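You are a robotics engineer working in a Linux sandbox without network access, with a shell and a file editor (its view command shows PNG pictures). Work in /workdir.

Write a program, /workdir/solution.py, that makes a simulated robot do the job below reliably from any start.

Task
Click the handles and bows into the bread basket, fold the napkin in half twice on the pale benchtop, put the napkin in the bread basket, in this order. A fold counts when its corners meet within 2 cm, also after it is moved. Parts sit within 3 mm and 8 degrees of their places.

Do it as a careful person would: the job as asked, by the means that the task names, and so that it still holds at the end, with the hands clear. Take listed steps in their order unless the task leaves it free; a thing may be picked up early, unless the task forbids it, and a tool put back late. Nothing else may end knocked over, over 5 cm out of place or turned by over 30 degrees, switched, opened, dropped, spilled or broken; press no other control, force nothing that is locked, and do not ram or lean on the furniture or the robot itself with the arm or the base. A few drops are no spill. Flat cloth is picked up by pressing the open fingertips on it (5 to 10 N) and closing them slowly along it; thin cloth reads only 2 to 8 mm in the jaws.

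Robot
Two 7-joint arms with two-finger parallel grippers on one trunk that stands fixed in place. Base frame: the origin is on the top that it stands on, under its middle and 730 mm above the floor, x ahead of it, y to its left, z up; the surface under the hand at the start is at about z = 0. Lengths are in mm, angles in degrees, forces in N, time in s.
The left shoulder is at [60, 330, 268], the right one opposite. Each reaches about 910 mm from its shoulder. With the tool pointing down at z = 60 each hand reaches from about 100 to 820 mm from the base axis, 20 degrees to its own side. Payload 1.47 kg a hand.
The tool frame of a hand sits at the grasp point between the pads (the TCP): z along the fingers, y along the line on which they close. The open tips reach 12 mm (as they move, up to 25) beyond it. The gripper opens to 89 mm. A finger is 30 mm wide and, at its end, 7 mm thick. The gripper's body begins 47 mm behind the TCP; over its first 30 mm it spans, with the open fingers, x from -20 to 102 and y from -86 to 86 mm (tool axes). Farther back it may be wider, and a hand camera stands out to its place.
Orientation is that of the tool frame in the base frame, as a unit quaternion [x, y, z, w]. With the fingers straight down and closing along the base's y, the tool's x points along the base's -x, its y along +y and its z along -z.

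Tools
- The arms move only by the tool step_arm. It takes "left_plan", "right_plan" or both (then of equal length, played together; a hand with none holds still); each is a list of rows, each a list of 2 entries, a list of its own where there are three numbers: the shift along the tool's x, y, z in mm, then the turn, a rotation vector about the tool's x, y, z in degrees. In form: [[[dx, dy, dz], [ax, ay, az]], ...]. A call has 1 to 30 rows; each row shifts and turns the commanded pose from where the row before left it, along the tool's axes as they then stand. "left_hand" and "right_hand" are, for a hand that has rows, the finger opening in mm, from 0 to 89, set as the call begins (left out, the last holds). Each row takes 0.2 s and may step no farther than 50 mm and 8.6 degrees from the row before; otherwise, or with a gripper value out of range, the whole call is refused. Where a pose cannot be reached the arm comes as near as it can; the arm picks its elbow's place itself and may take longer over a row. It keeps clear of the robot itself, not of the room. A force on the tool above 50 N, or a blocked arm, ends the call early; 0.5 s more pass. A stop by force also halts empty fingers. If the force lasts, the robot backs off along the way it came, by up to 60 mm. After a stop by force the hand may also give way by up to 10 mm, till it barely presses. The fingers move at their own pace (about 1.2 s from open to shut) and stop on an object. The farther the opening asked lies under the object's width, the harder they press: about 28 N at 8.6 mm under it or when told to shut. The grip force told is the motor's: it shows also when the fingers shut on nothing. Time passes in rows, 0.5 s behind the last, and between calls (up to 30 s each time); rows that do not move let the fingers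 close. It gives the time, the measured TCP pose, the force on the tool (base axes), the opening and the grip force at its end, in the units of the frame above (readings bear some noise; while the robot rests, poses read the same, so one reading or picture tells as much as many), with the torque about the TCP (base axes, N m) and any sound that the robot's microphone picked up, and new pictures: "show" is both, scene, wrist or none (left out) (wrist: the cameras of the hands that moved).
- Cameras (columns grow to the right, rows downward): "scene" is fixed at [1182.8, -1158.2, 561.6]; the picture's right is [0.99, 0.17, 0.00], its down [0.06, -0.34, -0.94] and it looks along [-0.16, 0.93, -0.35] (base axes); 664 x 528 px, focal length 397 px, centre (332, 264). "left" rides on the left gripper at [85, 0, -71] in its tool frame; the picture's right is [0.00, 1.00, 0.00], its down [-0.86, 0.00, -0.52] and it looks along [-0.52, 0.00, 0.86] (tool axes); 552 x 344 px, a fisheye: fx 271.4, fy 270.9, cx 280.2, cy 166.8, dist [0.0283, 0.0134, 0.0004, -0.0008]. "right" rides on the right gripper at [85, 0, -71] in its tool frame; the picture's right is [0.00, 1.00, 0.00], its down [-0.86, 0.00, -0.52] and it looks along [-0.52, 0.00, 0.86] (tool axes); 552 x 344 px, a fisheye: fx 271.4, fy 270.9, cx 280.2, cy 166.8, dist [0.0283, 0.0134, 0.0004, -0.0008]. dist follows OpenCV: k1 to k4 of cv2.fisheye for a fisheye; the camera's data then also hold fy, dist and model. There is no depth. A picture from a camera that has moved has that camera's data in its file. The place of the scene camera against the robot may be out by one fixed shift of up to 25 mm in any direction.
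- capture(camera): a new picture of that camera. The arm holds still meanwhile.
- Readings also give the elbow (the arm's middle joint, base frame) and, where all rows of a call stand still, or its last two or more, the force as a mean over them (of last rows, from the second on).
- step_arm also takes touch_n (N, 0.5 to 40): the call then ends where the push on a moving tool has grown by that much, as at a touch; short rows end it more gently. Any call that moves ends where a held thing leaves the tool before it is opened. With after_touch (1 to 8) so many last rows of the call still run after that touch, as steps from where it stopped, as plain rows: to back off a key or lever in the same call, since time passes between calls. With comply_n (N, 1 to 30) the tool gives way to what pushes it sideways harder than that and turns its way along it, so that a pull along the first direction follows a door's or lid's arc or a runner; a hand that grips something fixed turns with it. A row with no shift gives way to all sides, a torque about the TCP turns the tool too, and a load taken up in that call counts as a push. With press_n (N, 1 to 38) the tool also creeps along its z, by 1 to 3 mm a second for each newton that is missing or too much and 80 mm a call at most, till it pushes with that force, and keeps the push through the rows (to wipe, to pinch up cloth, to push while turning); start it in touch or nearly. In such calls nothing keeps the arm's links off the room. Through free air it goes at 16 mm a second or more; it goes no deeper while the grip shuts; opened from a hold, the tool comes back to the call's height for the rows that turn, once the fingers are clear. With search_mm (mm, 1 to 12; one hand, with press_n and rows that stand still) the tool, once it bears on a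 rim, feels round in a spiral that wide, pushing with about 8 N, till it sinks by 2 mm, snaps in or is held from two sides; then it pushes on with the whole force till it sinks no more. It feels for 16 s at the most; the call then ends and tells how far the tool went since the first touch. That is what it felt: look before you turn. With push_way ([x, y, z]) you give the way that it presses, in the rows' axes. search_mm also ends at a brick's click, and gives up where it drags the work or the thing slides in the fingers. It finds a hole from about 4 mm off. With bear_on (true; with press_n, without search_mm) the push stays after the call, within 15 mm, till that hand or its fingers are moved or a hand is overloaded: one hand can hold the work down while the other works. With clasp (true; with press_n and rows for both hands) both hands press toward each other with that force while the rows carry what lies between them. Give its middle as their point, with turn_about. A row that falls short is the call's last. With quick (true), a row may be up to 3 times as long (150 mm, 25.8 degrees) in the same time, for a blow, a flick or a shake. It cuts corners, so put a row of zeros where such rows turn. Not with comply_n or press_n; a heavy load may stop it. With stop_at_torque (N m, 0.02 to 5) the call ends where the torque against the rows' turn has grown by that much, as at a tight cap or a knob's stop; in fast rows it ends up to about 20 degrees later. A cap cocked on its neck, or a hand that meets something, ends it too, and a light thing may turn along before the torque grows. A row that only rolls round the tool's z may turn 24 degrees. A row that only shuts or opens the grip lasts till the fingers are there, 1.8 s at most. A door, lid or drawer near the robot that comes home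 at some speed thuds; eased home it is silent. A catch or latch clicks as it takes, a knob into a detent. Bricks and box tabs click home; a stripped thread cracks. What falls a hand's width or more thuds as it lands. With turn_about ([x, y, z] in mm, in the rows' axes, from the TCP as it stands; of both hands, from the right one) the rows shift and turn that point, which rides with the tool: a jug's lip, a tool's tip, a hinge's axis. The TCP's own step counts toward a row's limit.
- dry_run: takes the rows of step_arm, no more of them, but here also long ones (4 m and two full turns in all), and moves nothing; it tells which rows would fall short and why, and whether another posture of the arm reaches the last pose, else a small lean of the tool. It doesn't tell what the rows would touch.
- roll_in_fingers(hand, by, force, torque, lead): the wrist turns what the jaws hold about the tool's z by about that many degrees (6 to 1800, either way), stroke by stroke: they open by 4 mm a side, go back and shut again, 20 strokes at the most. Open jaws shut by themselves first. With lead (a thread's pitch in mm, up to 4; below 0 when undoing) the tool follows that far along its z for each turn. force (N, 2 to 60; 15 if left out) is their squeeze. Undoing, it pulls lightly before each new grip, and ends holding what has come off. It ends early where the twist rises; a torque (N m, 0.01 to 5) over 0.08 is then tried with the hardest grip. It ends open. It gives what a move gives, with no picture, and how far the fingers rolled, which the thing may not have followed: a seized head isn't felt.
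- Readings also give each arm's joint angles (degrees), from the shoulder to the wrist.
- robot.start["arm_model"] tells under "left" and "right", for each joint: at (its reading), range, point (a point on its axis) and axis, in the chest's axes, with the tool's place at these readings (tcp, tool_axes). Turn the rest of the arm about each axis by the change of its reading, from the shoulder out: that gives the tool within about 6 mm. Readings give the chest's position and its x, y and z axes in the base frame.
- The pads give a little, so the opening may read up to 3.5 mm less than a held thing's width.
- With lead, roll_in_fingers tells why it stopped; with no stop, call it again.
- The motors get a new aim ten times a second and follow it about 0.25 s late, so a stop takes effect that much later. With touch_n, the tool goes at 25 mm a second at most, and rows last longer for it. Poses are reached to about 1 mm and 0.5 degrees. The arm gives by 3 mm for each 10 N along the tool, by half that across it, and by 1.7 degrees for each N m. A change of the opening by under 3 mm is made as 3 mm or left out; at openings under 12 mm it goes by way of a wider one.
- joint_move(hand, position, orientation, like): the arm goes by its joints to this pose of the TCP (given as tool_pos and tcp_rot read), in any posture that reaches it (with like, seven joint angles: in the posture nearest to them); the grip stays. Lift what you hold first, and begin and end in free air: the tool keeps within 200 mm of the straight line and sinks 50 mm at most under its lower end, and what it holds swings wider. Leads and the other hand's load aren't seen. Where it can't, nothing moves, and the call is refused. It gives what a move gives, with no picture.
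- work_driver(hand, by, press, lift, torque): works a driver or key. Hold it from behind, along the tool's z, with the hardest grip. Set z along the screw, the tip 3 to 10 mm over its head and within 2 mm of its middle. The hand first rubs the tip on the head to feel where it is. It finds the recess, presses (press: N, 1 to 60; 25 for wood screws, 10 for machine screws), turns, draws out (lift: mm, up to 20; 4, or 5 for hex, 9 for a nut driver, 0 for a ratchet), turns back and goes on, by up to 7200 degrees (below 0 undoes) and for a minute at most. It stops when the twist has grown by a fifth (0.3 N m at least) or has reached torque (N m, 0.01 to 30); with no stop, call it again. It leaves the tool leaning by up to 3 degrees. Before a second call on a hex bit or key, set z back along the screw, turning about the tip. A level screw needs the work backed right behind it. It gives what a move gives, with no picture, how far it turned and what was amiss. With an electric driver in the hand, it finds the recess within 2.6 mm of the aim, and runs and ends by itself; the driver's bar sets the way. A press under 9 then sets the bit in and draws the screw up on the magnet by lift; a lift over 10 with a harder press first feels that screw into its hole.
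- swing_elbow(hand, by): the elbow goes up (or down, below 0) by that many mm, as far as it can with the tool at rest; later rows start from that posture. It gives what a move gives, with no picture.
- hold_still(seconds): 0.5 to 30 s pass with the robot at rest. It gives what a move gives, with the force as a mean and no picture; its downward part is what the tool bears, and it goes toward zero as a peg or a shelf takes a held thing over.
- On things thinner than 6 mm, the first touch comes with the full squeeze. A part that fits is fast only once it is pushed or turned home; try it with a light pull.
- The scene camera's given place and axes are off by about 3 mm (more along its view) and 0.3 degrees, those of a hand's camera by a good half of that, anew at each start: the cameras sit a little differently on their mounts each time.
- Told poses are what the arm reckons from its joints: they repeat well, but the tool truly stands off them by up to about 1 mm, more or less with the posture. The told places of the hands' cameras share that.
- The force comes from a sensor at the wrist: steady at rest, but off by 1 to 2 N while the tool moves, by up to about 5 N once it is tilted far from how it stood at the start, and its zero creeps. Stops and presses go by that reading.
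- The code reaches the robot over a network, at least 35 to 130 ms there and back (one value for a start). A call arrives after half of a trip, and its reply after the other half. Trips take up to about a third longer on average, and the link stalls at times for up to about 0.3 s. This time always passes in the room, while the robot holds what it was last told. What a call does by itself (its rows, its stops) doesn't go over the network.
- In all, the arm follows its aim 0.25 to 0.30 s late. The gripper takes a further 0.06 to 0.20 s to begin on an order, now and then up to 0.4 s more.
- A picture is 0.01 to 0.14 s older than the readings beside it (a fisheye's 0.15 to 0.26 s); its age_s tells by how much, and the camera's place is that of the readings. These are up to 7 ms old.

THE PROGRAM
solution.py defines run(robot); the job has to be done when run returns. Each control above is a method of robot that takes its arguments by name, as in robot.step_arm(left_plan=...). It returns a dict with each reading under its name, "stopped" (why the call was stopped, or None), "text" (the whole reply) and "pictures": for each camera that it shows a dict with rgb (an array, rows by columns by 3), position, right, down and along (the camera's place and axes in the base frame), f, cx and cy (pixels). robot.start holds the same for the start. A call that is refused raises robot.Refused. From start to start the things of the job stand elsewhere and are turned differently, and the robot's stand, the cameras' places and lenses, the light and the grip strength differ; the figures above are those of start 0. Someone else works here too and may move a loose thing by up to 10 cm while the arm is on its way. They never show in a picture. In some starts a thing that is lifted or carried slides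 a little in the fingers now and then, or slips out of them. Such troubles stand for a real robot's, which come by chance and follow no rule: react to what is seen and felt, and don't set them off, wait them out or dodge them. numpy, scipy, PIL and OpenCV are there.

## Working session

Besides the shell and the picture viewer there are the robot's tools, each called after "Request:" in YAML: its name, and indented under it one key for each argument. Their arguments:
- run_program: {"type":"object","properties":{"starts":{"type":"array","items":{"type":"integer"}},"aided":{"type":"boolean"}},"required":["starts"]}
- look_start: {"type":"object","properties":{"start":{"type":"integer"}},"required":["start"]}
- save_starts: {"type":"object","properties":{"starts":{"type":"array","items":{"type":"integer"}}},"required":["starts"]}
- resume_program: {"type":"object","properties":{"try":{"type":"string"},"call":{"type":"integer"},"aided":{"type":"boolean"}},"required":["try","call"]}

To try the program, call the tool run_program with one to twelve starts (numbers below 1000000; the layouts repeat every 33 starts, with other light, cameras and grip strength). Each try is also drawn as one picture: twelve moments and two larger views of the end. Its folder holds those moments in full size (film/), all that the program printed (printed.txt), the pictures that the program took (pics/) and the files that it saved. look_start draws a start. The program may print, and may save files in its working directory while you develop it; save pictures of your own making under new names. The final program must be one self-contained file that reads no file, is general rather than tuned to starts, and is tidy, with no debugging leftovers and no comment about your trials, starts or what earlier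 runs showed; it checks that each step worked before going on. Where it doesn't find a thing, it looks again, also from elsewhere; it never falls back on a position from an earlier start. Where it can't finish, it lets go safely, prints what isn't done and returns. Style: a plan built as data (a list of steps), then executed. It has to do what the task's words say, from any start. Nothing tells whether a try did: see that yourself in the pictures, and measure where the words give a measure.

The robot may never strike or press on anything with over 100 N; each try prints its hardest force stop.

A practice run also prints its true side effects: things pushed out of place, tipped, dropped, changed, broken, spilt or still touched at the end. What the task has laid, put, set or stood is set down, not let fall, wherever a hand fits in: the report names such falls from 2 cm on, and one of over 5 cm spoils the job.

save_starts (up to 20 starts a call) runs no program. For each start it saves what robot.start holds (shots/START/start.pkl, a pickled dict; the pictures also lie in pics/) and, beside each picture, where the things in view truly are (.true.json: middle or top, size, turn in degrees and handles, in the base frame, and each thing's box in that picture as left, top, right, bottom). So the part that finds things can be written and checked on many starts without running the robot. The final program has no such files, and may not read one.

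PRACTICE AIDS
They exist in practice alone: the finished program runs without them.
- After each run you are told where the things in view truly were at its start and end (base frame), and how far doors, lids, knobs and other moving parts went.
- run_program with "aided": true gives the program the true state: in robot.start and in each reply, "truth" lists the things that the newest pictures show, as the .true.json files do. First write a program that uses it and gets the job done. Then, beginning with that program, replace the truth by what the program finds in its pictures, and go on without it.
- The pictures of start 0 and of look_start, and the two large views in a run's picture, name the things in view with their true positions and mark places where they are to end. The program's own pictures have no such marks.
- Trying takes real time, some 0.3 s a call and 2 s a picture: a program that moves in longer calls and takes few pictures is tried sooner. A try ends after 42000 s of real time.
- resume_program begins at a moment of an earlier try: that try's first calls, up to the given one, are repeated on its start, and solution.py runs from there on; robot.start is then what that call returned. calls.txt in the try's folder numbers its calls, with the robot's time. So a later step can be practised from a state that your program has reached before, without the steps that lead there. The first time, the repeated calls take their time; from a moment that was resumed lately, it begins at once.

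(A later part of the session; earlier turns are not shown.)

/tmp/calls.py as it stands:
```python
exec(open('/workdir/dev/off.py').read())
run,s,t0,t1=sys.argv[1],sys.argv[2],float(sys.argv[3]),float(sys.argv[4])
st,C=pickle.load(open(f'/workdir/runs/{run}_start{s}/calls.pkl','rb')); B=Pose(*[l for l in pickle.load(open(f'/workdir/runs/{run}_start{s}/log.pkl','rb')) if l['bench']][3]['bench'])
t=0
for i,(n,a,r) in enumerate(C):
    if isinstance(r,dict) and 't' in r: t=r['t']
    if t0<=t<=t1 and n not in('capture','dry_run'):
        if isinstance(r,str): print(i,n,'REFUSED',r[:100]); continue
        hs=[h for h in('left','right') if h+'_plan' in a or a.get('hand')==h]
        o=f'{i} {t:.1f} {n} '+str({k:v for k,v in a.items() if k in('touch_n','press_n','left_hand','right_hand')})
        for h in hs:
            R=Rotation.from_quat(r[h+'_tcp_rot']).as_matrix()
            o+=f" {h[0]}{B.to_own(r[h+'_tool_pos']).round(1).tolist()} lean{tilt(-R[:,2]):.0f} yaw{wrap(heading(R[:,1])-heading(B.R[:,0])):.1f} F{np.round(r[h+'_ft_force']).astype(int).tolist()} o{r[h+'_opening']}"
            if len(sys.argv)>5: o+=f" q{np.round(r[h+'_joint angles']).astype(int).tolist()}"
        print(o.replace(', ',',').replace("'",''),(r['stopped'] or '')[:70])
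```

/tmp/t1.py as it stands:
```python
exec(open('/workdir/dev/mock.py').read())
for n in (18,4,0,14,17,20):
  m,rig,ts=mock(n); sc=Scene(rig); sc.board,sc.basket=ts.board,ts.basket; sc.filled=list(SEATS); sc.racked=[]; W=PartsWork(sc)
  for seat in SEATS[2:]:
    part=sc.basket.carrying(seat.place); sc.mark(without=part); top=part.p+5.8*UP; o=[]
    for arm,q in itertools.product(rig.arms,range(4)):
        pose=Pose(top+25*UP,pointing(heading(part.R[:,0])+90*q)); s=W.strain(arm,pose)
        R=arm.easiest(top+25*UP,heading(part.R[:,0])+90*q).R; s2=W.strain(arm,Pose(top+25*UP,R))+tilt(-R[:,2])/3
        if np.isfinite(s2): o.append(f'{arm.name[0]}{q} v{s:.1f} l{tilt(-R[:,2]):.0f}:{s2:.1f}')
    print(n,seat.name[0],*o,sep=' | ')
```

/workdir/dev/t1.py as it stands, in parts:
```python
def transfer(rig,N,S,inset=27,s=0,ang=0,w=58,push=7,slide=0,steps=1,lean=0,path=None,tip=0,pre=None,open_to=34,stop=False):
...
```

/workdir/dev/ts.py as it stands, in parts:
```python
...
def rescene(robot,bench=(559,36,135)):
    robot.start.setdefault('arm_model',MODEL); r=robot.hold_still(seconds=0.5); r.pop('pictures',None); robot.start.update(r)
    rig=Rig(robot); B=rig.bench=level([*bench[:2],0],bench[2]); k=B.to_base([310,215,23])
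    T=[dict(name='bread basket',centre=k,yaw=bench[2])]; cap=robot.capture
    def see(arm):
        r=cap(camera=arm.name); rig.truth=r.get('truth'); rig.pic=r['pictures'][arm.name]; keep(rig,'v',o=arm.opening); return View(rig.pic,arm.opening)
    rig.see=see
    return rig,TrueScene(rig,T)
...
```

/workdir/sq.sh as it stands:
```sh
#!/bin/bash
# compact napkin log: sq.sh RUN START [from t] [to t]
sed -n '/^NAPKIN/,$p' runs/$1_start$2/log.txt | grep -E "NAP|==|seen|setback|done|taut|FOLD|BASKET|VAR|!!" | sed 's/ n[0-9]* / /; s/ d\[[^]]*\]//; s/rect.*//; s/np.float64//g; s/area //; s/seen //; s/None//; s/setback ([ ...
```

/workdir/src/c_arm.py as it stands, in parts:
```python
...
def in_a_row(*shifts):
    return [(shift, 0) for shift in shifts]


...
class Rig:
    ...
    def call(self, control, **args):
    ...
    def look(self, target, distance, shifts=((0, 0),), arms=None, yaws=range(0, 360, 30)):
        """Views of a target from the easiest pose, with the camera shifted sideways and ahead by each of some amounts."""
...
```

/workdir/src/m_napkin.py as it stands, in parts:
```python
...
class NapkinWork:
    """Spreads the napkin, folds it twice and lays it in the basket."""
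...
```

```bash
cd /workdir && python3 /tmp/calls.py 129 152 358 380 q | cut -c1-420; sed -n 150,423p src/c_arm.py
```

```text
206 360.9 step_arm {} l[140.0,90.0,199.7] lean0 yaw89.9 F[1,0,0] o2.0 q[36,0,0,122,0,58,-55] r[-125.7,89.3,199.8] lean0 yaw-90.1 F[0,0,0] o2.4 q[23,-12,-3,135,-1,58,-70] 
207 363.4 step_arm {touch_n: 4} l[145.9,90.5,199.8] lean0 yaw89.8 F[1,-4,0] o2.0 q[35,-1,0,123,0,58,-56] r[-132.1,90.1,199.9] lean1 yaw-89.9 F[0,4,0] o2.4 q[22,-13,-4,135,0,58,-72] 
208 366.9 step_arm {} l[146.6,-23.7,131.6] lean0 yaw90.4 F[1,-5,0] o2.0 q[30,21,-2,106,1,53,-63] r[-131.8,-24.7,132.7] lean0 yaw-89.9 F[0,4,0] o2.4 q[20,13,-6,118,2,50,-77] 
209 368.2 step_arm {} l[146.6,-23.7,131.7] lean0 yaw90.4 F[1,-5,0] o2.0 q[30,21,-2,106,1,53,-63] r[-131.8,-24.6,132.7] lean0 yaw-89.9 F[0,4,0] o2.4 q[20,13,-6,118,2,50,-77] 
211 372.2 step_arm {} l[149.8,158.4,37.9] lean0 yaw89.9 F[1,-2,0] o2.0 q[37,8,3,144,-1,29,-49] r[-130.5,151.8,45.4] lean1 yaw-90.1 F[0,1,1] o2.4 q[23,-4,-1,157,-1,25,-67] stopped in row 16 (right hand): the force on the tool passed its limit
212 373.7 step_arm {left_hand: 34.0,right_hand: 34.0} l[149.7,158.3,37.9] lean0 yaw89.9 F[1,-1,0] o34.0 q[37,8,3,144,-1,29,-49] r[-130.8,152.3,45.0] lean1 yaw-90.1 F[0,0,0] o34.4 q[23,-4,-1,158,-1,25,-67] 
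213 375.3 step_arm {} l[149.1,157.8,108.6] lean0 yaw89.9 F[1,-1,0] o34.0 q[36,-2,4,141,0,42,-50] r[-131.0,153.3,115.1] lean1 yaw-90.1 F[0,0,0] o34.4 q[23,-16,-1,155,-1,41,-67] 
214 377.2 step_arm {} r[-131.2,153.3,190.2] lean1 yaw-90.1 F[0,0,0] o34.4 q[23,-25,-1,148,-1,56,-67] 
215 380.0 joint_move {} r[-810.5,262.4,280.0] lean0 yaw110.0 F[0,0,0] o34.4 q[-69,23,-2,78,1,79,0] 
        """The strain of going through these poses in the easiest posture, and the joint angles at each."""
        best = np.inf, None
        for q in self.seeds(poses[0]):
            path, stops, least = [], [], 50
            for pose in between(*poses):
                q = self.solve(pose, q)
                least = min(least, -np.inf if q is None else self.rig.leeway(self, q))
                if least < 0:
                    break
                path.append(q)
                stops += [q] * any(pose is given for given in poses)
            else:
                _, lift, swivel, elbow, twist, wrist, roll = np.degrees(path).T
                strain = ((np.minimum(0, lift + 45) / 15) ** 2 + (swivel / 50) ** 2 + ((elbow - 100) / 52) ** 4 + (twist / 100) ** 2
                          + (np.maximum(0, 35 - abs(wrist)) / 15) ** 2 + (roll / 135) ** 4).max() + ((50 - least) / 13) ** 2
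                strain += self.rig.flip_cost * (wrist[0] < 0)
                if strain < best[0]:
                    best = strain, stops
        return best

    def strain(self, *poses):
        return self.posture(*poses)[0]

    def above(self, *poses):
        """The pose in free air from which the hand comes down to these poses."""
        overs = [poses[0].lifted_to(max(poses[0].p[2], z)) for z in (TRAVEL_Z + self.hang, TRAVEL_Z, LOW_TRAVEL_Z)]
        return next((over for over in overs if np.isfinite(self.strain(over, *poses))), overs[-1])

    def easiest(self, p, yaw):
        """The pose at a place with the tips leant outward or inward as far as eases the arm."""
        across = np.cross(unit(at_height(p, 0) - self.base), UP)
        poses = {lean: Pose(p, turn(lean * across) @ pointing(yaw)) for lean in (0, 14, 28, 42, -14, -28)}
        return poses[min(poses, key=lambda lean: self.strain(poses[lean]) + (lean / 25) ** 2)]


class Rig:
    """Moves the two arms and keeps the newest readings."""

    def __init__(self, robot):
        self.robot, self.reply, self.bench = robot, robot.start, None
        self.boxes, self.snapped = [], False      # what stands on the bench; whether a click has been heard
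        self.looks, self.vain_looks = [], []      # the targets and headings of this try's looks, and of those of failed tries
        self.flip_cost = 0                        # of turning a wrist over, which takes room from the other hand
        self.losses = []                          # the places under the hands when things left them, the latest first
        chest = Pose(np.array(robot.start["chest position"]), np.transpose(robot.start["chest axes"]))
        self.arms = [Arm(self, name, robot.start["arm_model"][name], chest) for name in ("left", "right")]

    @property
    def fell_short(self):
        return "hand out of reach" in self.reply["text"]

    def other(self, arm):
        return self.arms[1 - self.arms.index(arm)]

    def call(self, control, **args):
        try:
            self.reply = getattr(self.robot, control)(**args)
        except self.robot.Refused as refusal:
            raise Setback(f"{control} was refused: {refusal}") from None
        self.snapped |= "heard: snap" in self.reply["text"]
        if "left the tool" in str(self.reply["stopped"]):
            self.losses[:0] = [at_height(arm.pose.p, 0) for arm in self.arms if not arm.parked]
        return self.reply

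    def clearance(self, arm, q):
        """How far a posture keeps from the other arm as that stands."""
        other = self.other(arm)
        return gap(arm.balls(q)[2:], other.balls(other.joints)[2:])

    def leeway(self, arm, q):
        """How far a posture keeps from the other arm's foot; below zero also where it would touch anything else."""
        balls = arm.balls(q)
        _, depth, z = self.bench.to_own(balls[4:, :3]).T
        if depth.max() > BENCH_DEPTH - WALL_GAP or ((depth > CLUTTER[0]) & (z < CLUTTER[1])).any():
            return -1
        low = balls[4:9][balls[4:9, 2] - balls[4:9, 3] < 110]
        if len(low) and min([(low[:, 2] - low[:, 3]).min()] + [(box.distance(low[:, :3]) - low[:, 3]).min() for box in self.boxes]) < 15:
            return -1
        other = self.other(arm)
        if other.stays and self.clearance(arm, q) < 10:
            return -1
        if gap(balls[4:], POST) < 0 or gap(balls[7:], balls[:3]) < -10:
            return -1
        return gap(balls[4:], balls[:3] + np.r_[other.base - arm.base, 0])

    def strain(self, paths):
        """The strain of taking one arm or both along their poses, in step."""
        total, shapes = 0, []
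        for arm, poses in paths.items():
            strain, stops = arm.posture(*poses)
            if stops is None:
                return np.inf
            total += strain
            shapes.append([arm.balls(q) for q in stops + [(a + b) / 2 for a, b in zip(stops, stops[1:])]])
        least = min(map(gap, *shapes)) if len(shapes) == 2 else np.inf
        return total + (max(0, 25 - least) / 15) ** 2 if least > -5 else np.inf

    def rows(self, paths, stride, swing):
        """The rows that take each arm along its poses, all arms in step."""
        plans = {arm: [] for arm in paths}
        now = {arm: arm.pose for arm in paths}
        for goals in zip(*paths.values()):
            legs = {arm: (goal.p - now[arm].p, turn_of(now[arm].R.T @ goal.R)) for arm, goal in zip(paths, goals)}
            count = max(int(max(norm(shift) / stride, norm(spin) / swing)) + 1 for shift, spin in legs.values())
            for (arm, (shift, spin)), goal in zip(legs.items(), goals):
                for i in range(count):
                    own = shift @ now[arm].R @ turn(spin * i / count)
                    plans[arm].append([(own / count).tolist(), (spin / count).tolist()])
                now[arm] = goal
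        return plans

    def play(self, plans, opening=None, **options):
        """Runs rows; tells why they were stopped, if they were."""
        for first in range(0, max(map(len, plans.values())), 30):
            args = {f"{arm.name}_plan": rows[first:first + 30] for arm, rows in plans.items()}
            if opening is not None:
                args.update({f"{arm.name}_hand": float(opening) for arm in plans})
            for arm in plans:
                arm.parked = False
            if self.call("step_arm", **args, **options)["stopped"] or self.fell_short:
                break
        return self.reply["stopped"]

    def glide_all(self, paths, stride=35, swing=8, **options):
        plans = self.rows(paths, stride, swing)
        return self.play({arm: rows + [STILL] for arm, rows in plans.items()}, **options)

    def glide(self, arm, *poses, **options):
        return self.glide_all({arm: poses}, **options)

    def reach(self, arm, *poses, **options):
        """Glides through free air and makes sure that the tool arrives."""
        stopped = self.glide(arm, *poses, **options)
        if not stopped and norm(arm.pose.p - poses[-1].p) > 1.2:
            stopped = self.glide(arm, poses[-1])
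        if stopped or norm(arm.pose.p - poses[-1].p) > 5:
            raise Setback(f"the {arm.name} hand did not get to its place: {stopped or 'out of reach'}")

    def wait(self, arm, rows=1, **options):
        return self.play({arm: [STILL] * rows}, **options)

    def can_glide(self, paths):
        plans = self.rows(paths, 4000, 360)
        text = self.robot.dry_run(**{f"{arm.name}_plan": rows for arm, rows in plans.items()})["text"]
        return "fall short" not in text

    def rise(self, arm):
        """Takes the hand straight up, clear of all that stands on the bench."""
        if arm.pose.p[2] < LOW_TRAVEL_Z - 5:
            self.glide(arm, arm.above(arm.pose))

    def swing_to(self, arm, pose, *onward):
        """Goes by the joints to a pose in free air, in a posture that suits the onward poses too."""
        stops = arm.posture(pose, *onward)[1]
        if stops is None or self.clearance(arm, stops[0]) < min(-10, self.clearance(arm, arm.joints)):
            raise Setback(f"the {arm.name} hand can't reach {pose.p.round()}")
        self.rise(arm)
        arm.parked = False
        if arm.opening > EMPTY and arm.read("gripper_force") > 5:
            self.swing_in(arm, stops[0])
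        for _ in range(6):
            if self.swing(arm, pose, stops[0]) or not any(self.swing(arm, arm.chain(q)[0], q) for q in self.stopovers(arm, stops[0])):
                break
        if norm(arm.pose.p - pose.p) > 10:
            raise Setback(f"the {arm.name} arm finds no way to {pose.p.round()}")

    def swing(self, arm, pose, q):
        """One move by the joints; tells whether the way was free and the robot took it on."""
        if min(self.clearance(arm, step) for step in np.linspace(arm.joints, q, 12)[1:]) < min(-10, self.clearance(arm, arm.joints)):
            return False
        try:
            self.call("joint_move", hand=arm.name, position=pose.p.tolist(),
                      orientation=Rotation.from_matrix(pose.R).as_quat().tolist(), like=np.degrees(q).tolist())
        except Setback:
            return False
        if self.reply["stopped"]:
            raise Setback(f"the {arm.name} arm was held up: {self.reply['stopped']}")
        return True

    def swing_in(self, arm, goal):
        """Goes part of the way to a goal inside the arc that leads there, so that nothing is carried along the bench's edge."""
        q = min(np.linspace(arm.joints, goal, 9)[2:-2], key=lambda q: self.bench.to_own(arm.chain(q)[0].p)[1])
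        tool = arm.chain(q)[0]
        for short in np.array([220, 180, 140]) - self.bench.to_own(tool.p)[1]:
            pose = tool.shifted(short * self.bench.R[:, 1])
            stop = arm.solve(pose, q) if short > 40 and apart(tool.p, arm.pose.p) > 60 else None
            if stop is not None and self.leeway(arm, stop) > 20 and self.swing(arm, pose, stop):
                return

    def stopovers(self, arm, goal):
        """Yields postures, safe to go to, on the way to a goal; first those from which the rest of the way is free too."""
        start = arm.joints
        least = min(0, self.clearance(arm, start), self.clearance(arm, goal) - 1)

        def free(a, b):
            return np.abs(b - a).max() > 0.2 and all(self.leeway(arm, q) > 0 and arm.chain(q)[0].p[2] > LOW_TRAVEL_Z - 10
                                                     and self.clearance(arm, q) > least for q in np.linspace(a, b, 9)[1:])

        partway = [start + share * (goal - start) * np.isin(range(7), joints)
                   for joints, share in itertools.product(([5], [4, 6], [0, 1, 2, 3], range(7)), (1, 0.5))]
        aside = [q + np.radians(np.pad(detour, (0, 5))) for detour in DETOURS for q in partway]
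        yield from (q for q in aside if free(start, q) and free(q, goal))
        yield from (q for q in partway if free(start, q))

    def park(self, arm):
        """Swings the arm out along the bench, away from the work."""
        if not arm.parked and not arm.stays:
            yaw = heading(self.bench.R[:, 0]) + PARK_YAW[arm.name]
            pose = Pose(arm.base + 590 * way(yaw) + 280 * UP, pointing(yaw + 180))
            try:
                self.swing_to(arm, pose)
            except Setback:
                self.draw_apart()
                self.swing_to(arm, pose)
            arm.parked = True

    def draw_apart(self):
        """Glides each free hand a little way up and off the other arm."""
        for arm in self.arms:
            poses = [arm.pose.shifted(130 * way(yaw) + 50 * UP) for yaw in range(0, 360, 45)]
            ends = [(pose, arm.solve(pose, arm.joints)) for pose in poses if not arm.stays and not arm.parked]
            for _, pose in cheapest((-self.clearance(arm, q), pose) for pose, q in ends if q is not None and self.leeway(arm, q) > 0)[:1]:
                self.rise(arm)
                self.glide(arm, pose.lifted_to(max(pose.p[2], arm.pose.p[2])))

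    def travel(self, arm, *poses):
        """Brings the hand over the first of some poses, at a height where it touches nothing."""
        self.park(self.other(arm))
        self.swing_to(arm, arm.above(*poses), *poses)

    def try_travel(self, arm, *poses, onward=()):
        """Travels, if the arm can and then also gets through the poses; tells whether it did."""
        try:
            self.park(self.other(arm))
            stays, self.other(arm).stays = self.other(arm).stays, False
            try:
                self.swing_to(arm, arm.above(*poses), *poses, *onward)
            finally:
                self.other(arm).stays = stays
        except Setback:
            return False
        return self.can_glide({arm: poses})

    def begin_try(self, again):
        """After a setback, things are looked at from other sides than before."""
        self.looks, self.vain_looks = [], (self.vain_looks + self.looks) * again

    def see(self, arm):
        return View(self.robot.capture(camera=arm.name)["pictures"][arm.name], arm.opening, arm.mount)

    def look(self, target, distance, shifts=((0, 0),), arms=None, yaws=range(0, 360, 30)):
        """Views of a target from the easiest pose, with the camera shifted sideways and ahead by each of some amounts."""
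        options = []
        for arm, yaw, slant in itertools.product(arms or self.arms, yaws, (0, 15, 30, 45)):
            R = pointing(yaw, slant - SIGHT)
            eye = target + distance * (np.cos(np.radians(slant)) * UP - np.sin(np.radians(slant)) * way(yaw))
            poses = [Pose(eye - R @ CAMERA.p + aside * R[:, 1] + ahead * way(yaw), R) for aside, ahead in shifts]
            if min(room(pose, 0, self.boxes) for pose in poses) < 20:
                continue
            moving = 0.3 * (arm.parked and not self.other(arm).parked) + norm(turn_of(arm.pose.R.T @ R)) / 600
            stale = sum(apart(p, target) < 40 and abs(wrap(yaw - tried)) < 50 for p, tried in self.vain_looks)
            options.append((arm.strain(*poses) + (slant / 22) ** 2 + moving + 3 * stale, arm, yaw, poses))
        for _, arm, yaw, poses in cheapest(options)[:6]:
            with contextlib.suppress(Setback):
                self.travel(arm, *poses)
                self.looks.append((target, yaw))
                views = []
                for pose in poses:
                    self.reach(arm, pose, opening=0)
                    views.append(self.see(arm))
                return views
        raise Setback(f"no hand can look at {target.round()}")
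```

```bash
cd /workdir && for s in 118 131 101 136 162; do echo "== $s"; ./sq.sh 129 $s | cut -c1-230; done
```

```text
== 118

 NAPKIN 64.0
78 -49,140,1,-45,232,1,-4,443,1,-103,286,1 .29 c2:2,.98,c0:4,.91,c3:2,.86 taut 147>240 3.6,1.9 by_pair
157 154,251,9,176,201,16,-53,52,1,-88,272,1 .65 c2:3,.97,c3:50,.94 taut 218>267 2.4,1.9 on
203 -20,147,2,104,38,1,170,283,14,-75,276,18 .64 c1:6,.95 taut 252>286 2.4,3.1 on
265 -109,291,9,-54,155,1,99,254,1,-14,155,1 .32 c3:1,.98,c1:3,.96,c2:5,.84 taut 148>171 2.9,3.1 on
320 -49,284,15,97,254,20,67,136,4,120,284,16 .21 c0:61,.83 put_down
340 -49,285,15,98,252,20,67,136,4,123,282,3 .24 c2:22,.92,c3:12,.9 dangle
378 3,76,1,64,143,4,-55,277,27,-27,156,1 .36 taut 229>256 3.6,2.4 on
421 190,299,39,84,193,13,-113,226,1,115,233,5 .21 c1:7,.92,c2:7,.91 put_down
455 190,296,26,84,193,13,-110,227,1,116,233,4 .24 c2:5,.93,c1:6,.92 dangle
522 110,108,1,40,198,1,-93,274,2,-15,116,5 .38 c3:67,.93,c0:42,.92,c2:31,.9,c3:64,.87 
== 131

 NAPKIN 73.8
81 -111,175,1,-84,244,1,84,418,1,-65,321,8 .26 c2:3,.98,c0:5,.94,c1:39,.9,c0:60,.86 taut 199>349 1.9,2.4 by_pair
144 -206,251,1,50,73,1,193,277,49,-22,250,1 .70 put_down
158 -206,251,1,50,73,1,190,277,45,-22,250,1 .70 c1:3,.98,c0:95,.92 draw_aside
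202 -148,109,1,155,40,1,190,280,41,-22,248,1 .80 c0:2,.98,c3:74,.9 !! 229.7 stopped in row 7 right hand: the force on the tool passed its limit at 50 N the readings are from after the stop SB: the fingers did not get hold of put_d
272 -155,97,1,155,43,1,190,280,41,-22,248,1 .83 c0:2,.97 taut 191>199 2.7,1.9 by_pair
328 -102,298,18,-64,25,1,219,51,40,95,286,2 .82 put_down
353 -101,304,2,-64,25,1,219,51,40,95,287,1 .83 c1:2,.98,c0:3,.94 draw_aside
403 -135,322,1,-145,22,1,163,-6,1,70,242,1 .98 c0:3,.97,c1:2,.97,c2:9,.92,c3:69,.9 taut 269>281 1.9,1.9 by_pair
465 162,297,1,-145,296,17,-150,12,1,160,20,1 .93 put_down
489 162,297,1,-144,321,1,-150,13,1,160,20,1 .97 c3:4,.98,c2:2,.97,c1:5,.96,c0:3,.91 314,T,T taut 278>290 1.9,1.9 by_hem
== 101

 NAPKIN 72.3
87 -120,226,1,-89,294,1,52,485,1,-127,380,1 .32 c2:2,.99,c3:3,.98,c0:3,.93,c0:80,.86,c2:66,.86 taut 170>299 2.4,2.4 by_pair
157 159,234,1,91,124,2,-68,28,2,-142,280,14 .67 c2:1,.96,c1:67,.93,c1:82,.92 put_down
192 159,234,1,91,124,2,-68,28,2,-144,279,2 .69 c2:3,.98,c3:21,.92,c1:67,.92 draw_aside
228 129,183,2,38,82,2,-133,15,1,-167,271,1 .69 c2:1,.98,c0:1,.9 taut 224>257 2.4,2.0 by_pair
309 9,63,1,141,32,1,150,283,12,-110,266,15 .71 put_down
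330 9,63,1,141,32,1,149,283,12,-105,275,18 .73 c1:3,.98,c0:94,.94,c2:22,.94,c3:40,.92,c3:39,.9 draw_aside
370 -59,32,1,72,-16,-3,130,225,13,-120,267,18 .75 c2:25,.95,c0:83,.93,c3:40,.93,c3:38,.9 taut 245>307 2.0,2.0 by_pair
457 111,248,2,185,159,2,-119,122,5,-116,286,35 .60 c2:3,.97,c1:4,.97,c0:123,.91,c0:87,.9 308,T,F taut 252>330 2.0,2.0 on
508 17,276,1,159,244,15,45,241,16,-48,243,1 .32 c3:1,.93 taut 204>301 2.0,2.0
== 136

 NAPKIN 63.7
72 -93,203,1,-78,262,1,79,442,1,-61,361,7 .25 c2:2,.99,c2:113,.93,c0:2,.9,c0:59,.82 draw_out
97 125,44,20,43,91,1,72,327,1,37,162,1 .21 c2:1,.99,c2:90,.94 taut 263>319 2.3,2.1 on
141 184,278,1,112,167,3,-185,223,2,5,224,2 .39 c1:3,.98 taut 269>309 2.1,2.1 on
185 71,149,1,177,280,14,-113,214,25,-141,194,1 .56 c3:2,.94 taut 292>350 2.1,2.1 on
229 -14,147,9,167,265,12,-47,174,1,-162,238,24 .39 c0:20,.94 taut 194>236 3.9,1.6 on
287 130,289,48,62,56,1,88,280,18,-80,233,15 .40 c3:2,.94,c1:10,.91,c1:125,.91 taut 227>256 3.7,2.3 on
358 140,270,32,-128,287,25,120,318,24,112,252,1 .23 put_down
376 140,270,33,-132,290,1,120,318,24,112,252,1 .23 c2:30,.87,c3:84,.86 dangle
421 -61,152,17,49,315,22,35,149,25,-29,109,1 .35 c3:40,.88,c2:82,.86 taut 175>199 2.3,2.3 on
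463 -125,307,6,67,351,2,-16,114,11,-109,236,1 .39 c2:4,.97 taut 164>195 2.3,2.3 on
520 -91,279,42,-59,97,29,121,276,18,-49,215,3 .35 
== 162

 NAPKIN 82.4
92 6,245,1,17,316,1,147,516,1,-5,383,1 .28 c2:2,.99,c3:4,.89,c0:2,.89 draw_out
164 120,37,1,103,90,1,123,342,1,42,149,1 .21 c2:4,.98,c3:4,.97,c2:61,.92 taut 115>238 2.8,2.3 on
219 159,256,9,160,185,2,-56,44,1,-132,288,13 .61 c2:1,.97,c1:4,.92 taut 220>265 2.1,2.3 on
273 -162,117,1,104,33,1,151,280,18,-107,275,9 .80 put_down
292 -162,117,1,104,33,1,151,282,1,-106,275,9 .80 c1:3,.97,c2:23,.95,c3:56,.92 draw_aside
333 -143,65,15,155,24,1,173,272,1,-82,241,9 .81 c2:19,.94,c3:55,.92,c0:2,.9 taut 229>232 1.6,2.8 by_pair
415 -135,273,9,164,268,1,150,54,1,-82,92,7 .70 put_down
429 -134,269,7,167,263,1,149,54,1,-82,92,7 .73 c2:1,.97,c1:44,.95,c0:3,.92,c0:40,.9 taut 218>232 2.3,2.3 by_pair
503 65,45,1,87,274,6,-123,286,13,-112,26,1 .71 put_down
533 65,45,1,86,304,7,-122,290,10,-112,26,1 .78 c3:1,.97,c2:22,.97,c0:65,.95,c1:52,.93,c1:33,.9 
```

```bash
cd /workdir && for s in 116 121 128 151; do echo "== $s"; ./sq.sh 129 $s | cut -c1-230; grep -E "pinch 44|hanging|landed" runs/129_start$s/log.txt | cut -c1-200; done
```

```text
== 116

 NAPKIN 63.7
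76 -78,128,1,-74,202,1,26,422,1,-107,265,1 .32 c2:4,.98,c3:4,.93,c0:2,.92,c0:64,.84 taut 140>240 1.0,2.4 by_pair
138 137,292,2,114,33,12,-193,41,1,-100,285,8 .95 put_down
154 137,293,2,114,33,11,-193,41,1,-140,277,2 .97 c2:1,.98,c1:4,.98,c0:29,.95 311,T,T taut 264>277 2.0,2.0 by_hem
223 163,36,1,148,247,12,-164,235,1,-145,25,1 .89 c0:2,.99,c3:1,.98,c1:52,.96,c2:51,.94 309,T,T done: spread taut 272>277 2.0,2.0
294 164,18,1,165,45,2,-148,23,1,-146,23,2 .54 done: fold in half smooth
359 157,18,1,160,45,3,-152,21,1,-151,21,2 .54 smooth
421 147,14,1,157,42,2,-157,19,1,-160,22,1 .54 smooth
485 139,6,1,150,35,3,-162,21,1,-166,24,1 .54 taut 134>137 2.8,2.8
546 82,43,1,45,26,1,73,23,1,75,26,1 .29 FOLD2 41 SB: again
   hanging t264 n25 [[157,-22,-35],[152,-25,-22],[-159,-13,-38],[-152,-15,-36]] d[14,316,309,312,304,8]
   landed t268 n26 [[159,20,1],[161,47,2],[-154,21,1],[-152,21,2]] d[27,313,311,316,314,2]
   pinch 44 [('l', 'c3:152', '[5,30]', 2.8), ('r', 'c1:200', '[8,169]', 2.8)]
   pinch 44 [('l', 'c3:154', '[2,31]', 2.8), ('r', 'c1:205', '[-3,170]', 4.8)]
   pinch 44 [('l', 'c2:149', '[-9,29]', 2.4), ('r', 'c1:206', '[-4,171]', 4.4)]
   pinch 44 [('l', 'c2:148', '[-15,26]', 3.2), ('r', 'c1:205', '[-6,167]', 4.4)]
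   hanging t526 n51 [[76,-21,-25],[41,-17,-37],[68,-19,-40],[73,-19,-33]] d[37,17,9,27,32,9]
   landed t530 n52 [[82,42,1],[45,25,1],[73,22,1],[77,24,1]] d[41,22,19,28,32,4]
== 121

 NAPKIN 65.7
80 -89,179,1,-72,256,1,0,481,1,-125,324,1 .29 c2:2,.98,c3:2,.98,c0:3,.89 taut 138>205 2.7,2.7 by_pair
148 129,280,23,160,183,2,-96,39,1,-53,296,3 .71 put_down
164 126,285,27,160,183,2,-96,39,1,-52,295,2 .70 c2:3,.98,c1:5,.94,c0:56,.89 298,F,F taut 258>276 2.0,2.4 by_hem
247 190,45,1,159,219,10,-143,232,3,-118,30,1 .83 c3:4,.98,c0:2,.97,c1:59,.95,c2:51,.93 310,T,T done: spread taut 265>277 2.0,2.0
321 161,21,3,153,22,1,-160,24,1,-148,24,3 .53 done: fold in half taut 126>139 3.6,2.4
385 89,31,1,85,32,2,64,3,1,72,22,3 .29 FOLD2 38 SB: again
   hanging t293 n27 [[160,-24,-35],[147,-22,-30],[-161,-18,-37],[-147,-26,-36]] d[14,321,307,308,294,16]
   landed t297 n28 [[160,21,4],[152,22,2],[-162,23,1],[-150,23,3]] d[8,322,310,314,302,12]
   pinch 44 [('l', 'c1:147', '[7,32]', 3.6), ('r', 'c1:206', '[5,165]', 2.4)]
   hanging t365 n35 [[83,-17,-27],[79,-20,-26],[58,-29,-54],[71,-31,-31]] d[5,39,19,36,14,26]
   landed t369 n36 [[88,31,1],[84,32,2],[62,3,1],[72,22,3]] d[4,38,18,36,16,22]
== 128

 NAPKIN 66.1
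79 -85,168,1,-79,237,1,15,451,1,-111,310,1 .28 c2:1,.99,c3:3,.95,c0:1,.91 taut 141>236 2.4,2.0 by_pair
144 131,258,20,134,178,13,-75,40,2,-100,286,6 .68 c2:1,.98,c1:3,.95,c3:67,.93 taut 230>264 2.0,2.0 on
193 -62,149,1,85,40,1,146,286,13,-94,278,6 .64 c1:4,.98,c3:72,.91 taut 253>303 2.0,2.0 on
255 -131,210,4,-72,176,1,85,263,8,17,119,1 .50 c3:2,.98 taut 213>288 2.0,1.7 on
302 -129,235,1,37,288,5,18,106,1,159,281,15 .40 c0:2,.99,c2:1,.98 taut 205>263 2.0,2.0 on
345 189,61,1,-116,24,4,-142,279,17,100,324,8 .93 put_down
367 189,61,1,-116,24,4,-143,284,4,100,324,8 .92 c0:2,.98,c1:3,.97 310,T,T taut 261>277 2.4,2.0 by_hem
438 159,242,2,-150,237,7,-149,30,1,154,37,17 .88 c1:49,.98,c2:3,.97,c0:51,.97,c3:2,.94 308,F,T taut 274>288 2.4,2.0 by_hem
511 164,21,1,-147,22,5,-149,234,2,160,233,2 .89 c0:2,.98,c1:2,.98,c2:53,.97,c3:52,.95 314,T,T done: spread 
== 151

 NAPKIN 62.4
76 -48,139,1,-44,231,1,-2,442,1,-102,285,1 .29 c2:3,.99,c0:2,.93,c3:1,.87 taut 149>250 1.9,2.7 by_pair
138 157,272,5,146,56,7,-159,51,2,-73,291,1 .84 put_down
166 158,269,2,146,56,7,-159,51,2,-74,294,1 .89 c2:4,.97,c1:3,.95,c0:39,.93 304,F,T taut 277>287 2.4,2.4 by_hem
253 176,27,3,169,238,9,-143,235,2,-136,24,1 .90 c0:3,.98,c3:1,.98,c1:51,.97,c2:52,.97 314,T,T done: spread taut 270>280 1.9,1.9
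323 176,24,4,172,27,2,-141,23,1,-136,22,2 .54 done: fold in half !! 339.2 stopped in row 5 left hand: the arm was blocked arm near the other arm smooth
386 164,16,4,163,18,3,-148,32,1,-146,33,2 .53 SB: the two hands do not get at the strip put_down
406 164,16,4,163,18,3,-148,32,1,-146,33,2 .52 c3:155,.98,c3:2,.98,c0:2,.98,c1:151,.97 311,T,F taut 288>300 1.9,1.9 by_hem
476 169,242,7,173,35,4,-137,21,1,-142,230,2 .89 c1:6,.98,c2:0,.98,c3:52,.97,c0:52,.96 316,T,T done: spread taut 276>290 1.9,1.9
551 159,18,1,163,21,4,-150,24,1,-155,43,1 .53 done: fold in half !! 568.5 stopped in row 5 left hand: the arm was blocked arm near the other arm smooth
600 149,12,1,153,13,4,-157,33,1,-162,57,1 .54 
   hanging t292 n28 [[171,-27,-38],[165,-22,-35],[-144,-15,-37],[-138,-17,-36]] d[8,315,309,309,303,6]
   landed t296 n29 [[174,23,4],[170,26,2],[-143,22,1],[-139,21,2]] d[5,317,313,313,309,4]
   pinch 44 [('l', 'c1:151', '[21,33]', 9.7), ('r', 'c1:208', '[19,168]', 2.7)]
   hanging t522 n54 [[158,-23,-37],[161,-31,-36],[-151,-30,-36],[-143,1,2]] d[9,309,304,312,308,50]
   landed t526 n55 [[157,19,1],[161,21,4],[-153,23,1],[-156,40,1]] d[5,310,314,314,318,17]
   pinch 44 [('l', 'c0:149', '[10,31]', 2.7), ('r', 'c0:208', '[14,167]', 2.4)]
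```

```bash
cd /workdir && cat dev/ts.py mk.sh; grep -n "def logged" -A25 dev/plog*.py | cut -c1-220
```

```text
class TrueScene:
    def __init__(self,rig,T,handles=False):
        self.rig=rig; self.basket=true_basket(T) if any('centre' in t for t in find(T,'bread basket')) else rig.bench.carrying(level([310,215,0],0)); b=find(T,'handle board'); self.board=level(at_height(b[0]['centre'],0),b[0]['yaw']) if b else rig.bench.carrying(level([-320,160,0],0))
        self.napkin_at=np.array(find(T,'napkin')[0]['centre'],float) if find(T,'napkin') else rig.bench.to_base([0,330,0]); self.yaw=heading(rig.bench.R[:,0]); self.area=rig.bench
        k=self.basket
        self.boxes=[Box(self.board.lifted_to(11),(130,60,11))]+[Box(k.carrying(level(turn([0,0,a])@[117.5,0,23],a)),(7.5,125,23)) for a in(0,90,180,270)]
        self.boxes+=[Box(k.carrying(level([x,0,73],0)),(7,47,28)) for x in(-117.5,117.5)]+[Box(k.carrying(level([0,117.5,54],0)),(95,11,9))]
        rig.boxes=self.boxes
    def forget_heap(self): pass
    def find_basket(self): pass
    def places(self,*f): return [at_height(p,0) for p in f]+list(self.rig.bench.to_base(LOOKOUTS))
    def basket_gap(self,p): return np.abs(self.basket.to_own(p)[...,:2]).max(-1)-125
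def fullstart(robot):
    rig=Rig(robot); T=robot.start['truth']; rig.bench=true_bench(T); import sys; sys.stdout=open('log.txt','w',buffering=1)
    cap=robot.capture
    def see(arm):
        r=cap(camera=arm.name); rig.truth=r.get('truth'); rig.pic=r['pictures'][arm.name]; keep(rig,'v',o=arm.opening); return View(rig.pic,arm.opening)
    rig.see=see
    return rig,TrueScene(rig,T)
def which(rig,p):
    if not find(rig.truth,"napkin"): return "?"
    c=tc(rig); d=apart(c,p); return f'c{d.argmin()}:{d.min():.0f}'
def rescene(robot,bench=(559,36,135)):
    robot.start.setdefault('arm_model',MODEL); r=robot.hold_still(seconds=0.5); r.pop('pictures',None); robot.start.update(r)
    rig=Rig(robot); B=rig.bench=level([*bench[:2],0],bench[2]); k=B.to_base([310,215,23])
    T=[dict(name='bread basket',centre=k,yaw=bench[2])]; cap=robot.capture
    def see(arm):
        r=cap(camera=arm.name); rig.truth=r.get('truth'); rig.pic=r['pictures'][arm.name]; keep(rig,'v',o=arm.opening); return View(rig.pic,arm.opening)
    rig.see=see
    return rig,TrueScene(rig,T)
def c4(rig,tag,cam='right'):
    for c in (cam,'scene'):
        r=rig.robot.capture(camera=c); t=find(r['truth'],'napkin')
        if t: break
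    c=rig.bench.to_own(np.array(t[0]['own_corners'])); d=norm(c[:,None]-c)
    print(f'  {tag:8s}',str(c.round().astype(int).tolist()).replace(' ',''),'max %.0f'%d.max(),[a.opening for a in rig.arms if not a.parked])
    return c
#!/bin/bash
# dev build: /tmp/dev_solution.py = flat (for mocks); solution.py = real program + dev code that runs only when aided/resumed (or FORCE=1)
cd /workdir; cat src/[a-y]_*.py "$@" > solution.py; python3 -m py_compile solution.py
python3 dev/undef.py | grep -v -E "UNDEFINED N_|DUPLICATE (BENCH_EDGES|LOOP)|SHADOWED"; cp solution.py /tmp/dev_solution.py
python3 - "$@" <<'P'
import sys,glob,os
real=''.join(open(f).read() for f in sorted(glob.glob('src/*.py')))
dev=''.join(open(f).read() for f in sys.argv[1:])
if dev: real+=f'''

DEV={dev!r}
plain_run=run
def run(robot):
    if {not os.environ.get("FORCE")} and "truth" not in robot.start and robot.start.get("t",1)<0.5: return plain_run(robot)
    exec(compile(DEV,"dev","exec"),globals()); return globals()["run"](robot)
'''
open('solution.py','w').write(real)
P
python3 -m py_compile solution.py
dev/plog.py:30:def logged(fn):
dev/plog.py-31-    def run(robot):
dev/plog.py-32-        out=sys.stdout; sys.stdout=open('log.txt','w',buffering=1); t0=time.process_time()
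dev/plog.py-33-        for t in robot.start.get('truth') or []: TRUTH.setdefault(t['name'],[]).append(t)
dev/plog.py-34-        try: guarded(fn)(Recorder(robot))
dev/plog.py-35-        finally:
dev/plog.py-36-            print('cpu %.0f'%(time.process_time()-t0)); pickle.dump(LOG,open('log.pkl','wb')); pickle.dump(OUT,open('out.pkl','wb')); pickle.dump((robot.start,CALLS),open('calls.pkl','wb')); sys.stdout=out
dev/plog.py-37-    return run
```

```bash
cd /workdir && cat > tx.sh <<'E'
#!/bin/bash
# tx.sh RUN_START "kwargs" [extra file]
cd /workdir; S=$(grep -h ^STATE runs/$1/log.txt | sed 's/^STATE //; s/ call.*//')
cat > /tmp/tx.py <<P
@guarded
def run(robot):
    S=$S
    rig,sc=rescene(robot,S['bench']); N=NapkinWork(sc); transfer(rig,N,S,$2)
    sc.napkin_at=sc.basket.p; N.look(330,in_a_row(-60,60))
P
./mk.sh dev/dbg.py dev/ts.py dev/nlog.py dev/t1.py $3 /tmp/tx.py; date
E
chmod +x tx.sh; ./tx.sh 129_start113 "inset=10"
```

```text
checked
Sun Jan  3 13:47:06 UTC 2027
```

Request:
resume_program:
  try: "129_start113"
  call: 268
  aided: true

```text
start 113: the program ran to its end; ended at 535 s after 23 calls; force stops 0; side effects: none; picture: runs/130_start113/film.png
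truly, at the start (base frame, mm): rope handle middle [344.0, -665.0, 44.0], turned 103.0 degrees; rope handle middle [333.0, -616.0, 44.0], turned 103.0 degrees; twine bow middle [238.0, -565.0, 14.0], turned -91.0 degrees; twine bow middle [249.0, -427.0, 10.0], turned -38.0 degrees; twine bow middle [326.0, -432.0, 19.0], turned 169.0 degrees; napkin middle [72.0, -180.0, 13.0], its own corners [[213.0, -233.0, 9.0], [148.0, -230.0, 1.0], [-28.0, -67.0, 1.0], [51.0, -247.0, 1.0]], 30% lying open; pale benchtop top [70.0, -220.0, 0.0], turned 90.0 degrees; bread basket top [255.0, 90.0, 5.0], turned 90.0 degrees; lantern foot middle [-215.0, -665.0, 83.0], turned 90.0 degrees; bread basket middle [255.0, 90.0, 23.0], turned 90.0 degrees; handle board middle [319.0, -558.0, 11.0], turned 103.0 degrees; dyed twine ball middle [-275.0, -785.0, 34.0], turned -50.0 degrees; wound flower pot middle [-215.0, -515.0, 38.0], turned 90.0 degrees
truly, at the end (base frame, mm): rope handle middle [344.0, -665.0, 44.0], turned 103.0 degrees; rope handle middle [333.0, -616.0, 44.0], turned 103.0 degrees; twine bow middle [238.0, -565.0, 14.0], turned -91.0 degrees; twine bow middle [249.0, -427.0, 10.0], turned -38.0 degrees; twine bow middle [326.0, -432.0, 19.0], turned 169.0 degrees; napkin middle [266.0, 76.0, 9.0], its own corners [[349.0, 147.0, 6.0], [347.0, 145.0, 7.0], [352.0, 125.0, 15.0], [332.0, 145.0, 8.0]], 26% lying open; pale benchtop top [70.0, -220.0, 0.0], turned 90.0 degrees; bread basket top [255.0, 90.0, 5.0], turned 90.0 degrees; bread basket middle [255.0, 90.0, 23.0], turned 90.0 degrees
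T pinched [[87,48,4],[94,35,2],[87,38,1],[92,39,1]] 15 2.3
T hang [[362,36,65],[330,78,36],[357,80,41],[361,96,47]] 63 2.3
T landed [[370,143,9],[353,123,18],[373,127,7],[375,125,6]] 28 2.3
T free [[373,142,8],[353,122,15],[373,127,7],[375,125,6]] 29 33.5
```

```bash
cd /workdir && ./tx.sh 129_start113 "inset=19"
```

```text
checked
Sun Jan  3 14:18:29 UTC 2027
```

Request:
resume_program:
  try: "129_start113"
  call: 268
  aided: true

```text
start 113: the program ran to its end; ended at 535 s after 23 calls; force stops 0; side effects: none; picture: runs/131_start113/film.png
truly, at the start (base frame, mm): rope handle middle [344.0, -665.0, 44.0], turned 103.0 degrees; rope handle middle [333.0, -616.0, 44.0], turned 103.0 degrees; twine bow middle [238.0, -565.0, 14.0], turned -91.0 degrees; twine bow middle [249.0, -427.0, 10.0], turned -38.0 degrees; twine bow middle [326.0, -432.0, 19.0], turned 169.0 degrees; napkin middle [72.0, -180.0, 13.0], its own corners [[213.0, -233.0, 9.0], [148.0, -230.0, 1.0], [-28.0, -67.0, 1.0], [51.0, -247.0, 1.0]], 30% lying open; pale benchtop top [70.0, -220.0, 0.0], turned 90.0 degrees; bread basket top [255.0, 90.0, 5.0], turned 90.0 degrees; lantern foot middle [-215.0, -665.0, 83.0], turned 90.0 degrees; bread basket middle [255.0, 90.0, 23.0], turned 90.0 degrees; handle board middle [319.0, -558.0, 11.0], turned 103.0 degrees; dyed twine ball middle [-275.0, -785.0, 34.0], turned -50.0 degrees; wound flower pot middle [-215.0, -515.0, 38.0], turned 90.0 degrees
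truly, at the end (base frame, mm): rope handle middle [344.0, -665.0, 44.0], turned 103.0 degrees; rope handle middle [333.0, -616.0, 44.0], turned 103.0 degrees; twine bow middle [238.0, -565.0, 14.0], turned -91.0 degrees; twine bow middle [326.0, -432.0, 19.0], turned 169.0 degrees; napkin middle [248.0, 82.0, 9.0], its own corners [[325.0, 155.0, 6.0], [320.0, 153.0, 7.0], [323.0, 158.0, 7.0], [324.0, 152.0, 8.0]], 24% lying open; pale benchtop top [70.0, -220.0, 0.0], turned 90.0 degrees; bread basket top [255.0, 90.0, 5.0], turned 90.0 degrees; bread basket middle [255.0, 90.0, 23.0], turned 90.0 degrees
T pinched [[90,42,3],[96,40,2],[88,44,1],[92,45,1]] 9 5.9
T hang [[373,52,72],[381,54,69],[370,66,70],[370,70,62]] 21 5.9
T landed [[380,151,8],[386,151,7],[381,154,7],[383,149,6]] 6 5.9
T free [[380,150,8],[386,151,7],[381,154,7],[383,149,6]] 6 33.9
```

```bash
cd /workdir && ./tx.sh 129_start113 "inset=23"
```

```text
checked
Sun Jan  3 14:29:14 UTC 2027
```

Request:
resume_program:
  try: "129_start113"
  call: 268
  aided: true

```text
start 113: the program ran to its end; ended at 536 s after 24 calls; force stops 0; side effects: none; picture: runs/132_start113/film.png
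truly, at the start (base frame, mm): rope handle middle [344.0, -665.0, 44.0], turned 103.0 degrees; rope handle middle [333.0, -616.0, 44.0], turned 103.0 degrees; twine bow middle [238.0, -565.0, 14.0], turned -91.0 degrees; twine bow middle [249.0, -427.0, 10.0], turned -38.0 degrees; twine bow middle [326.0, -432.0, 19.0], turned 169.0 degrees; napkin middle [72.0, -180.0, 13.0], its own corners [[213.0, -233.0, 9.0], [148.0, -230.0, 1.0], [-28.0, -67.0, 1.0], [51.0, -247.0, 1.0]], 30% lying open; pale benchtop top [70.0, -220.0, 0.0], turned 90.0 degrees; bread basket top [255.0, 90.0, 5.0], turned 90.0 degrees; lantern foot middle [-215.0, -665.0, 83.0], turned 90.0 degrees; bread basket middle [255.0, 90.0, 23.0], turned 90.0 degrees; handle board middle [319.0, -558.0, 11.0], turned 103.0 degrees; dyed twine ball middle [-275.0, -785.0, 34.0], turned -50.0 degrees; wound flower pot middle [-215.0, -515.0, 38.0], turned 90.0 degrees
truly, at the end (base frame, mm): rope handle middle [344.0, -665.0, 44.0], turned 103.0 degrees; rope handle middle [333.0, -616.0, 44.0], turned 103.0 degrees; twine bow middle [238.0, -565.0, 14.0], turned -91.0 degrees; twine bow middle [326.0, -432.0, 19.0], turned 169.0 degrees; napkin middle [247.0, 80.0, 8.0], its own corners [[327.0, 149.0, 6.0], [321.0, 149.0, 7.0], [323.0, 156.0, 7.0], [324.0, 149.0, 8.0]], 25% lying open; pale benchtop top [70.0, -220.0, 0.0], turned 90.0 degrees; bread basket top [255.0, 90.0, 5.0], turned 90.0 degrees; bread basket middle [255.0, 90.0, 23.0], turned 90.0 degrees
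T pinched [[91,39,3],[96,38,2],[89,41,1],[93,42,1]] 8 5.5
T hang [[374,49,71],[382,50,69],[367,60,67],[361,65,58]] 28 5.5
T landed [[377,150,8],[384,151,7],[377,153,7],[377,147,6]] 8 5.5
T free [[377,150,8],[384,151,7],[377,153,7],[377,147,6]] 8 33.5
```

```bash
cd /workdir && ./tx.sh 129_start113 "inset=27"
```

```text
checked
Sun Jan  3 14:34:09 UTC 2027
```

Request:
resume_program:
  try: "129_start113"
  call: 268
  aided: true

```text
start 113: the program ran to its end; ended at 535 s after 23 calls; force stops 0; side effects: none; picture: runs/133_start113/film.png
truly, at the start (base frame, mm): rope handle middle [344.0, -665.0, 44.0], turned 103.0 degrees; rope handle middle [333.0, -616.0, 44.0], turned 103.0 degrees; twine bow middle [238.0, -565.0, 14.0], turned -91.0 degrees; twine bow middle [249.0, -427.0, 10.0], turned -38.0 degrees; twine bow middle [326.0, -432.0, 19.0], turned 169.0 degrees; napkin middle [72.0, -180.0, 13.0], its own corners [[213.0, -233.0, 9.0], [148.0, -230.0, 1.0], [-28.0, -67.0, 1.0], [51.0, -247.0, 1.0]], 30% lying open; pale benchtop top [70.0, -220.0, 0.0], turned 90.0 degrees; bread basket top [255.0, 90.0, 5.0], turned 90.0 degrees; lantern foot middle [-215.0, -665.0, 83.0], turned 90.0 degrees; bread basket middle [255.0, 90.0, 23.0], turned 90.0 degrees; handle board middle [319.0, -558.0, 11.0], turned 103.0 degrees; dyed twine ball middle [-275.0, -785.0, 34.0], turned -50.0 degrees; wound flower pot middle [-215.0, -515.0, 38.0], turned 90.0 degrees
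truly, at the end (base frame, mm): rope handle middle [344.0, -665.0, 44.0], turned 103.0 degrees; rope handle middle [333.0, -616.0, 44.0], turned 103.0 degrees; twine bow middle [238.0, -565.0, 14.0], turned -91.0 degrees; twine bow middle [326.0, -432.0, 19.0], turned 169.0 degrees; napkin middle [252.0, 78.0, 10.0], its own corners [[349.0, 143.0, 6.0], [331.0, 136.0, 7.0], [333.0, 139.0, 7.0], [315.0, 149.0, 6.0]], 26% lying open; pale benchtop top [70.0, -220.0, 0.0], turned 90.0 degrees; bread basket top [255.0, 90.0, 5.0], turned 90.0 degrees; bread basket middle [255.0, 90.0, 23.0], turned 90.0 degrees
T pinched [[88,44,3],[95,42,2],[87,43,1],[92,44,1]] 8 9.4
T hang [[378,48,85],[369,57,63],[352,69,61],[361,83,39]] 60 9.4
T landed [[376,159,7],[367,141,7],[363,143,7],[371,125,6]] 35 9.4
T free [[376,159,6],[367,141,7],[364,143,7],[371,125,6]] 35 34.3
```

```bash
cd /workdir; for d in runs/127_start*; do grep -h -B3 -A4 "pinch 58" $d/log.txt | grep -E "NAP|pinch 58|landed" | head -6 | sed 's/ n[0-9]* / /' | cut -c1-170 | sed "s/^/${d: -3}/"; done; ls runs | grep -E "^1[012][0-9]_" | sed 's/_.*//' | uniq | tr '\n' ' '; grep -l "pinch 58" runs/1[012]*/log.txt runs/1[012]*/printed.txt 2>/dev/null | wc -l
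```

```text
101  NAP t1604 [[88,27,1],[90,31,1],[84,28,4],[82,25,1]] d[4,5,6,7,10,5] area 0.28 rect [161,163]
101   pinch 58 [('r', 'c2:150', '[11,159]', 6.1)]
101   landed t1632 [[366,159,7],[363,154,6],[367,169,8],[358,155,7]] d[5,11,9,15,5,17]
101  NAP t1647 [[367,158,6],[363,154,6],[367,169,8],[358,155,7]] d[5,11,9,15,5,17] area 0.27 rect [162,158]
109  NAP t1931 [[110,32,2],[108,29,3],[109,31,4],[112,44,1]] d[3,2,12,2,15,13] area 0.27 rect [158,159]
109   pinch 58 [('r', 'c3:144', '[24,157]', 9.1)]
109   landed t1960 [[358,143,10],[357,145,12],[366,162,9],[377,148,8]] d[4,21,20,19,21,18]
109  NAP t1976 [[359,142,10],[358,145,12],[366,160,9],[377,148,8]] d[4,20,19,18,20,17] area 0.28 rect [165,160]
116  NAP t1136 [[67,23,1],[68,30,1],[68,22,3],[67,23,2]] d[7,2,1,8,7,2] area 0.28 rect [161,163]
116   pinch 58 [('l', 'c1:145', '[-11,152]', 6.0)]
116   landed t1167 [[357,166,6],[344,157,6],[362,168,8],[359,170,6]] d[16,6,4,22,21,4]
116  NAP t1184 [[357,166,6],[344,157,6],[362,168,8],[359,170,6]] d[16,6,4,22,21,4] area 0.27 rect [164,159]
116  NAP t1733 [[75,23,6],[71,23,2],[73,20,1],[74,29,1]] d[6,6,8,4,7,9] area 0.28 rect [162,162]
116   pinch 58 [('l', 'c3:144', '[-3,150]', 5.2)]
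119  NAP t1236 [[78,27,1],[78,31,13],[78,20,4],[76,22,2]] d[13,8,5,14,14,3] area 0.28 rect [160,163]
119   pinch 58 [('r', 'c1:147', '[0,155]', 3.5)]
119   landed t1263 [[368,148,6],[368,165,20],[374,152,10],[374,153,7]] d[22,8,8,17,19,3]
119  NAP t1278 [[369,147,6],[368,165,21],[374,152,10],[374,153,7]] d[23,8,8,18,19,3] area 0.26 rect [163,157]
119  NAP t1772 [[70,22,2],[60,22,4],[59,21,4],[73,28,1]] d[10,11,7,1,15,16] area 0.28 rect [166,161]
119   pinch 58 [('r', 'c1:151', '[-5,158]', 4.0)]
169  NAP t1822 [[51,16,5],[54,22,1],[54,16,3],[53,17,4]] d[8,4,2,6,6,2] area 0.27 rect [161,160]
169   pinch 58 [('r', 'c1:147', '[-14,152]', 3.6)]
169   landed t1858 [[357,162,15],[367,146,8],[366,152,8],[345,147,9]] d[20,15,20,6,22,22]
169  NAP t1870 [[357,161,14],[367,146,8],[367,152,8],[345,147,9]] d[19,15,19,6,22,23] area 0.28 rect [168,162]
100 101 102 103 104 105 106 107 108 109 110 111 112 113 114 115 116 117 118 119 120 121 122 123 124 125 126 127 128 129 15
```

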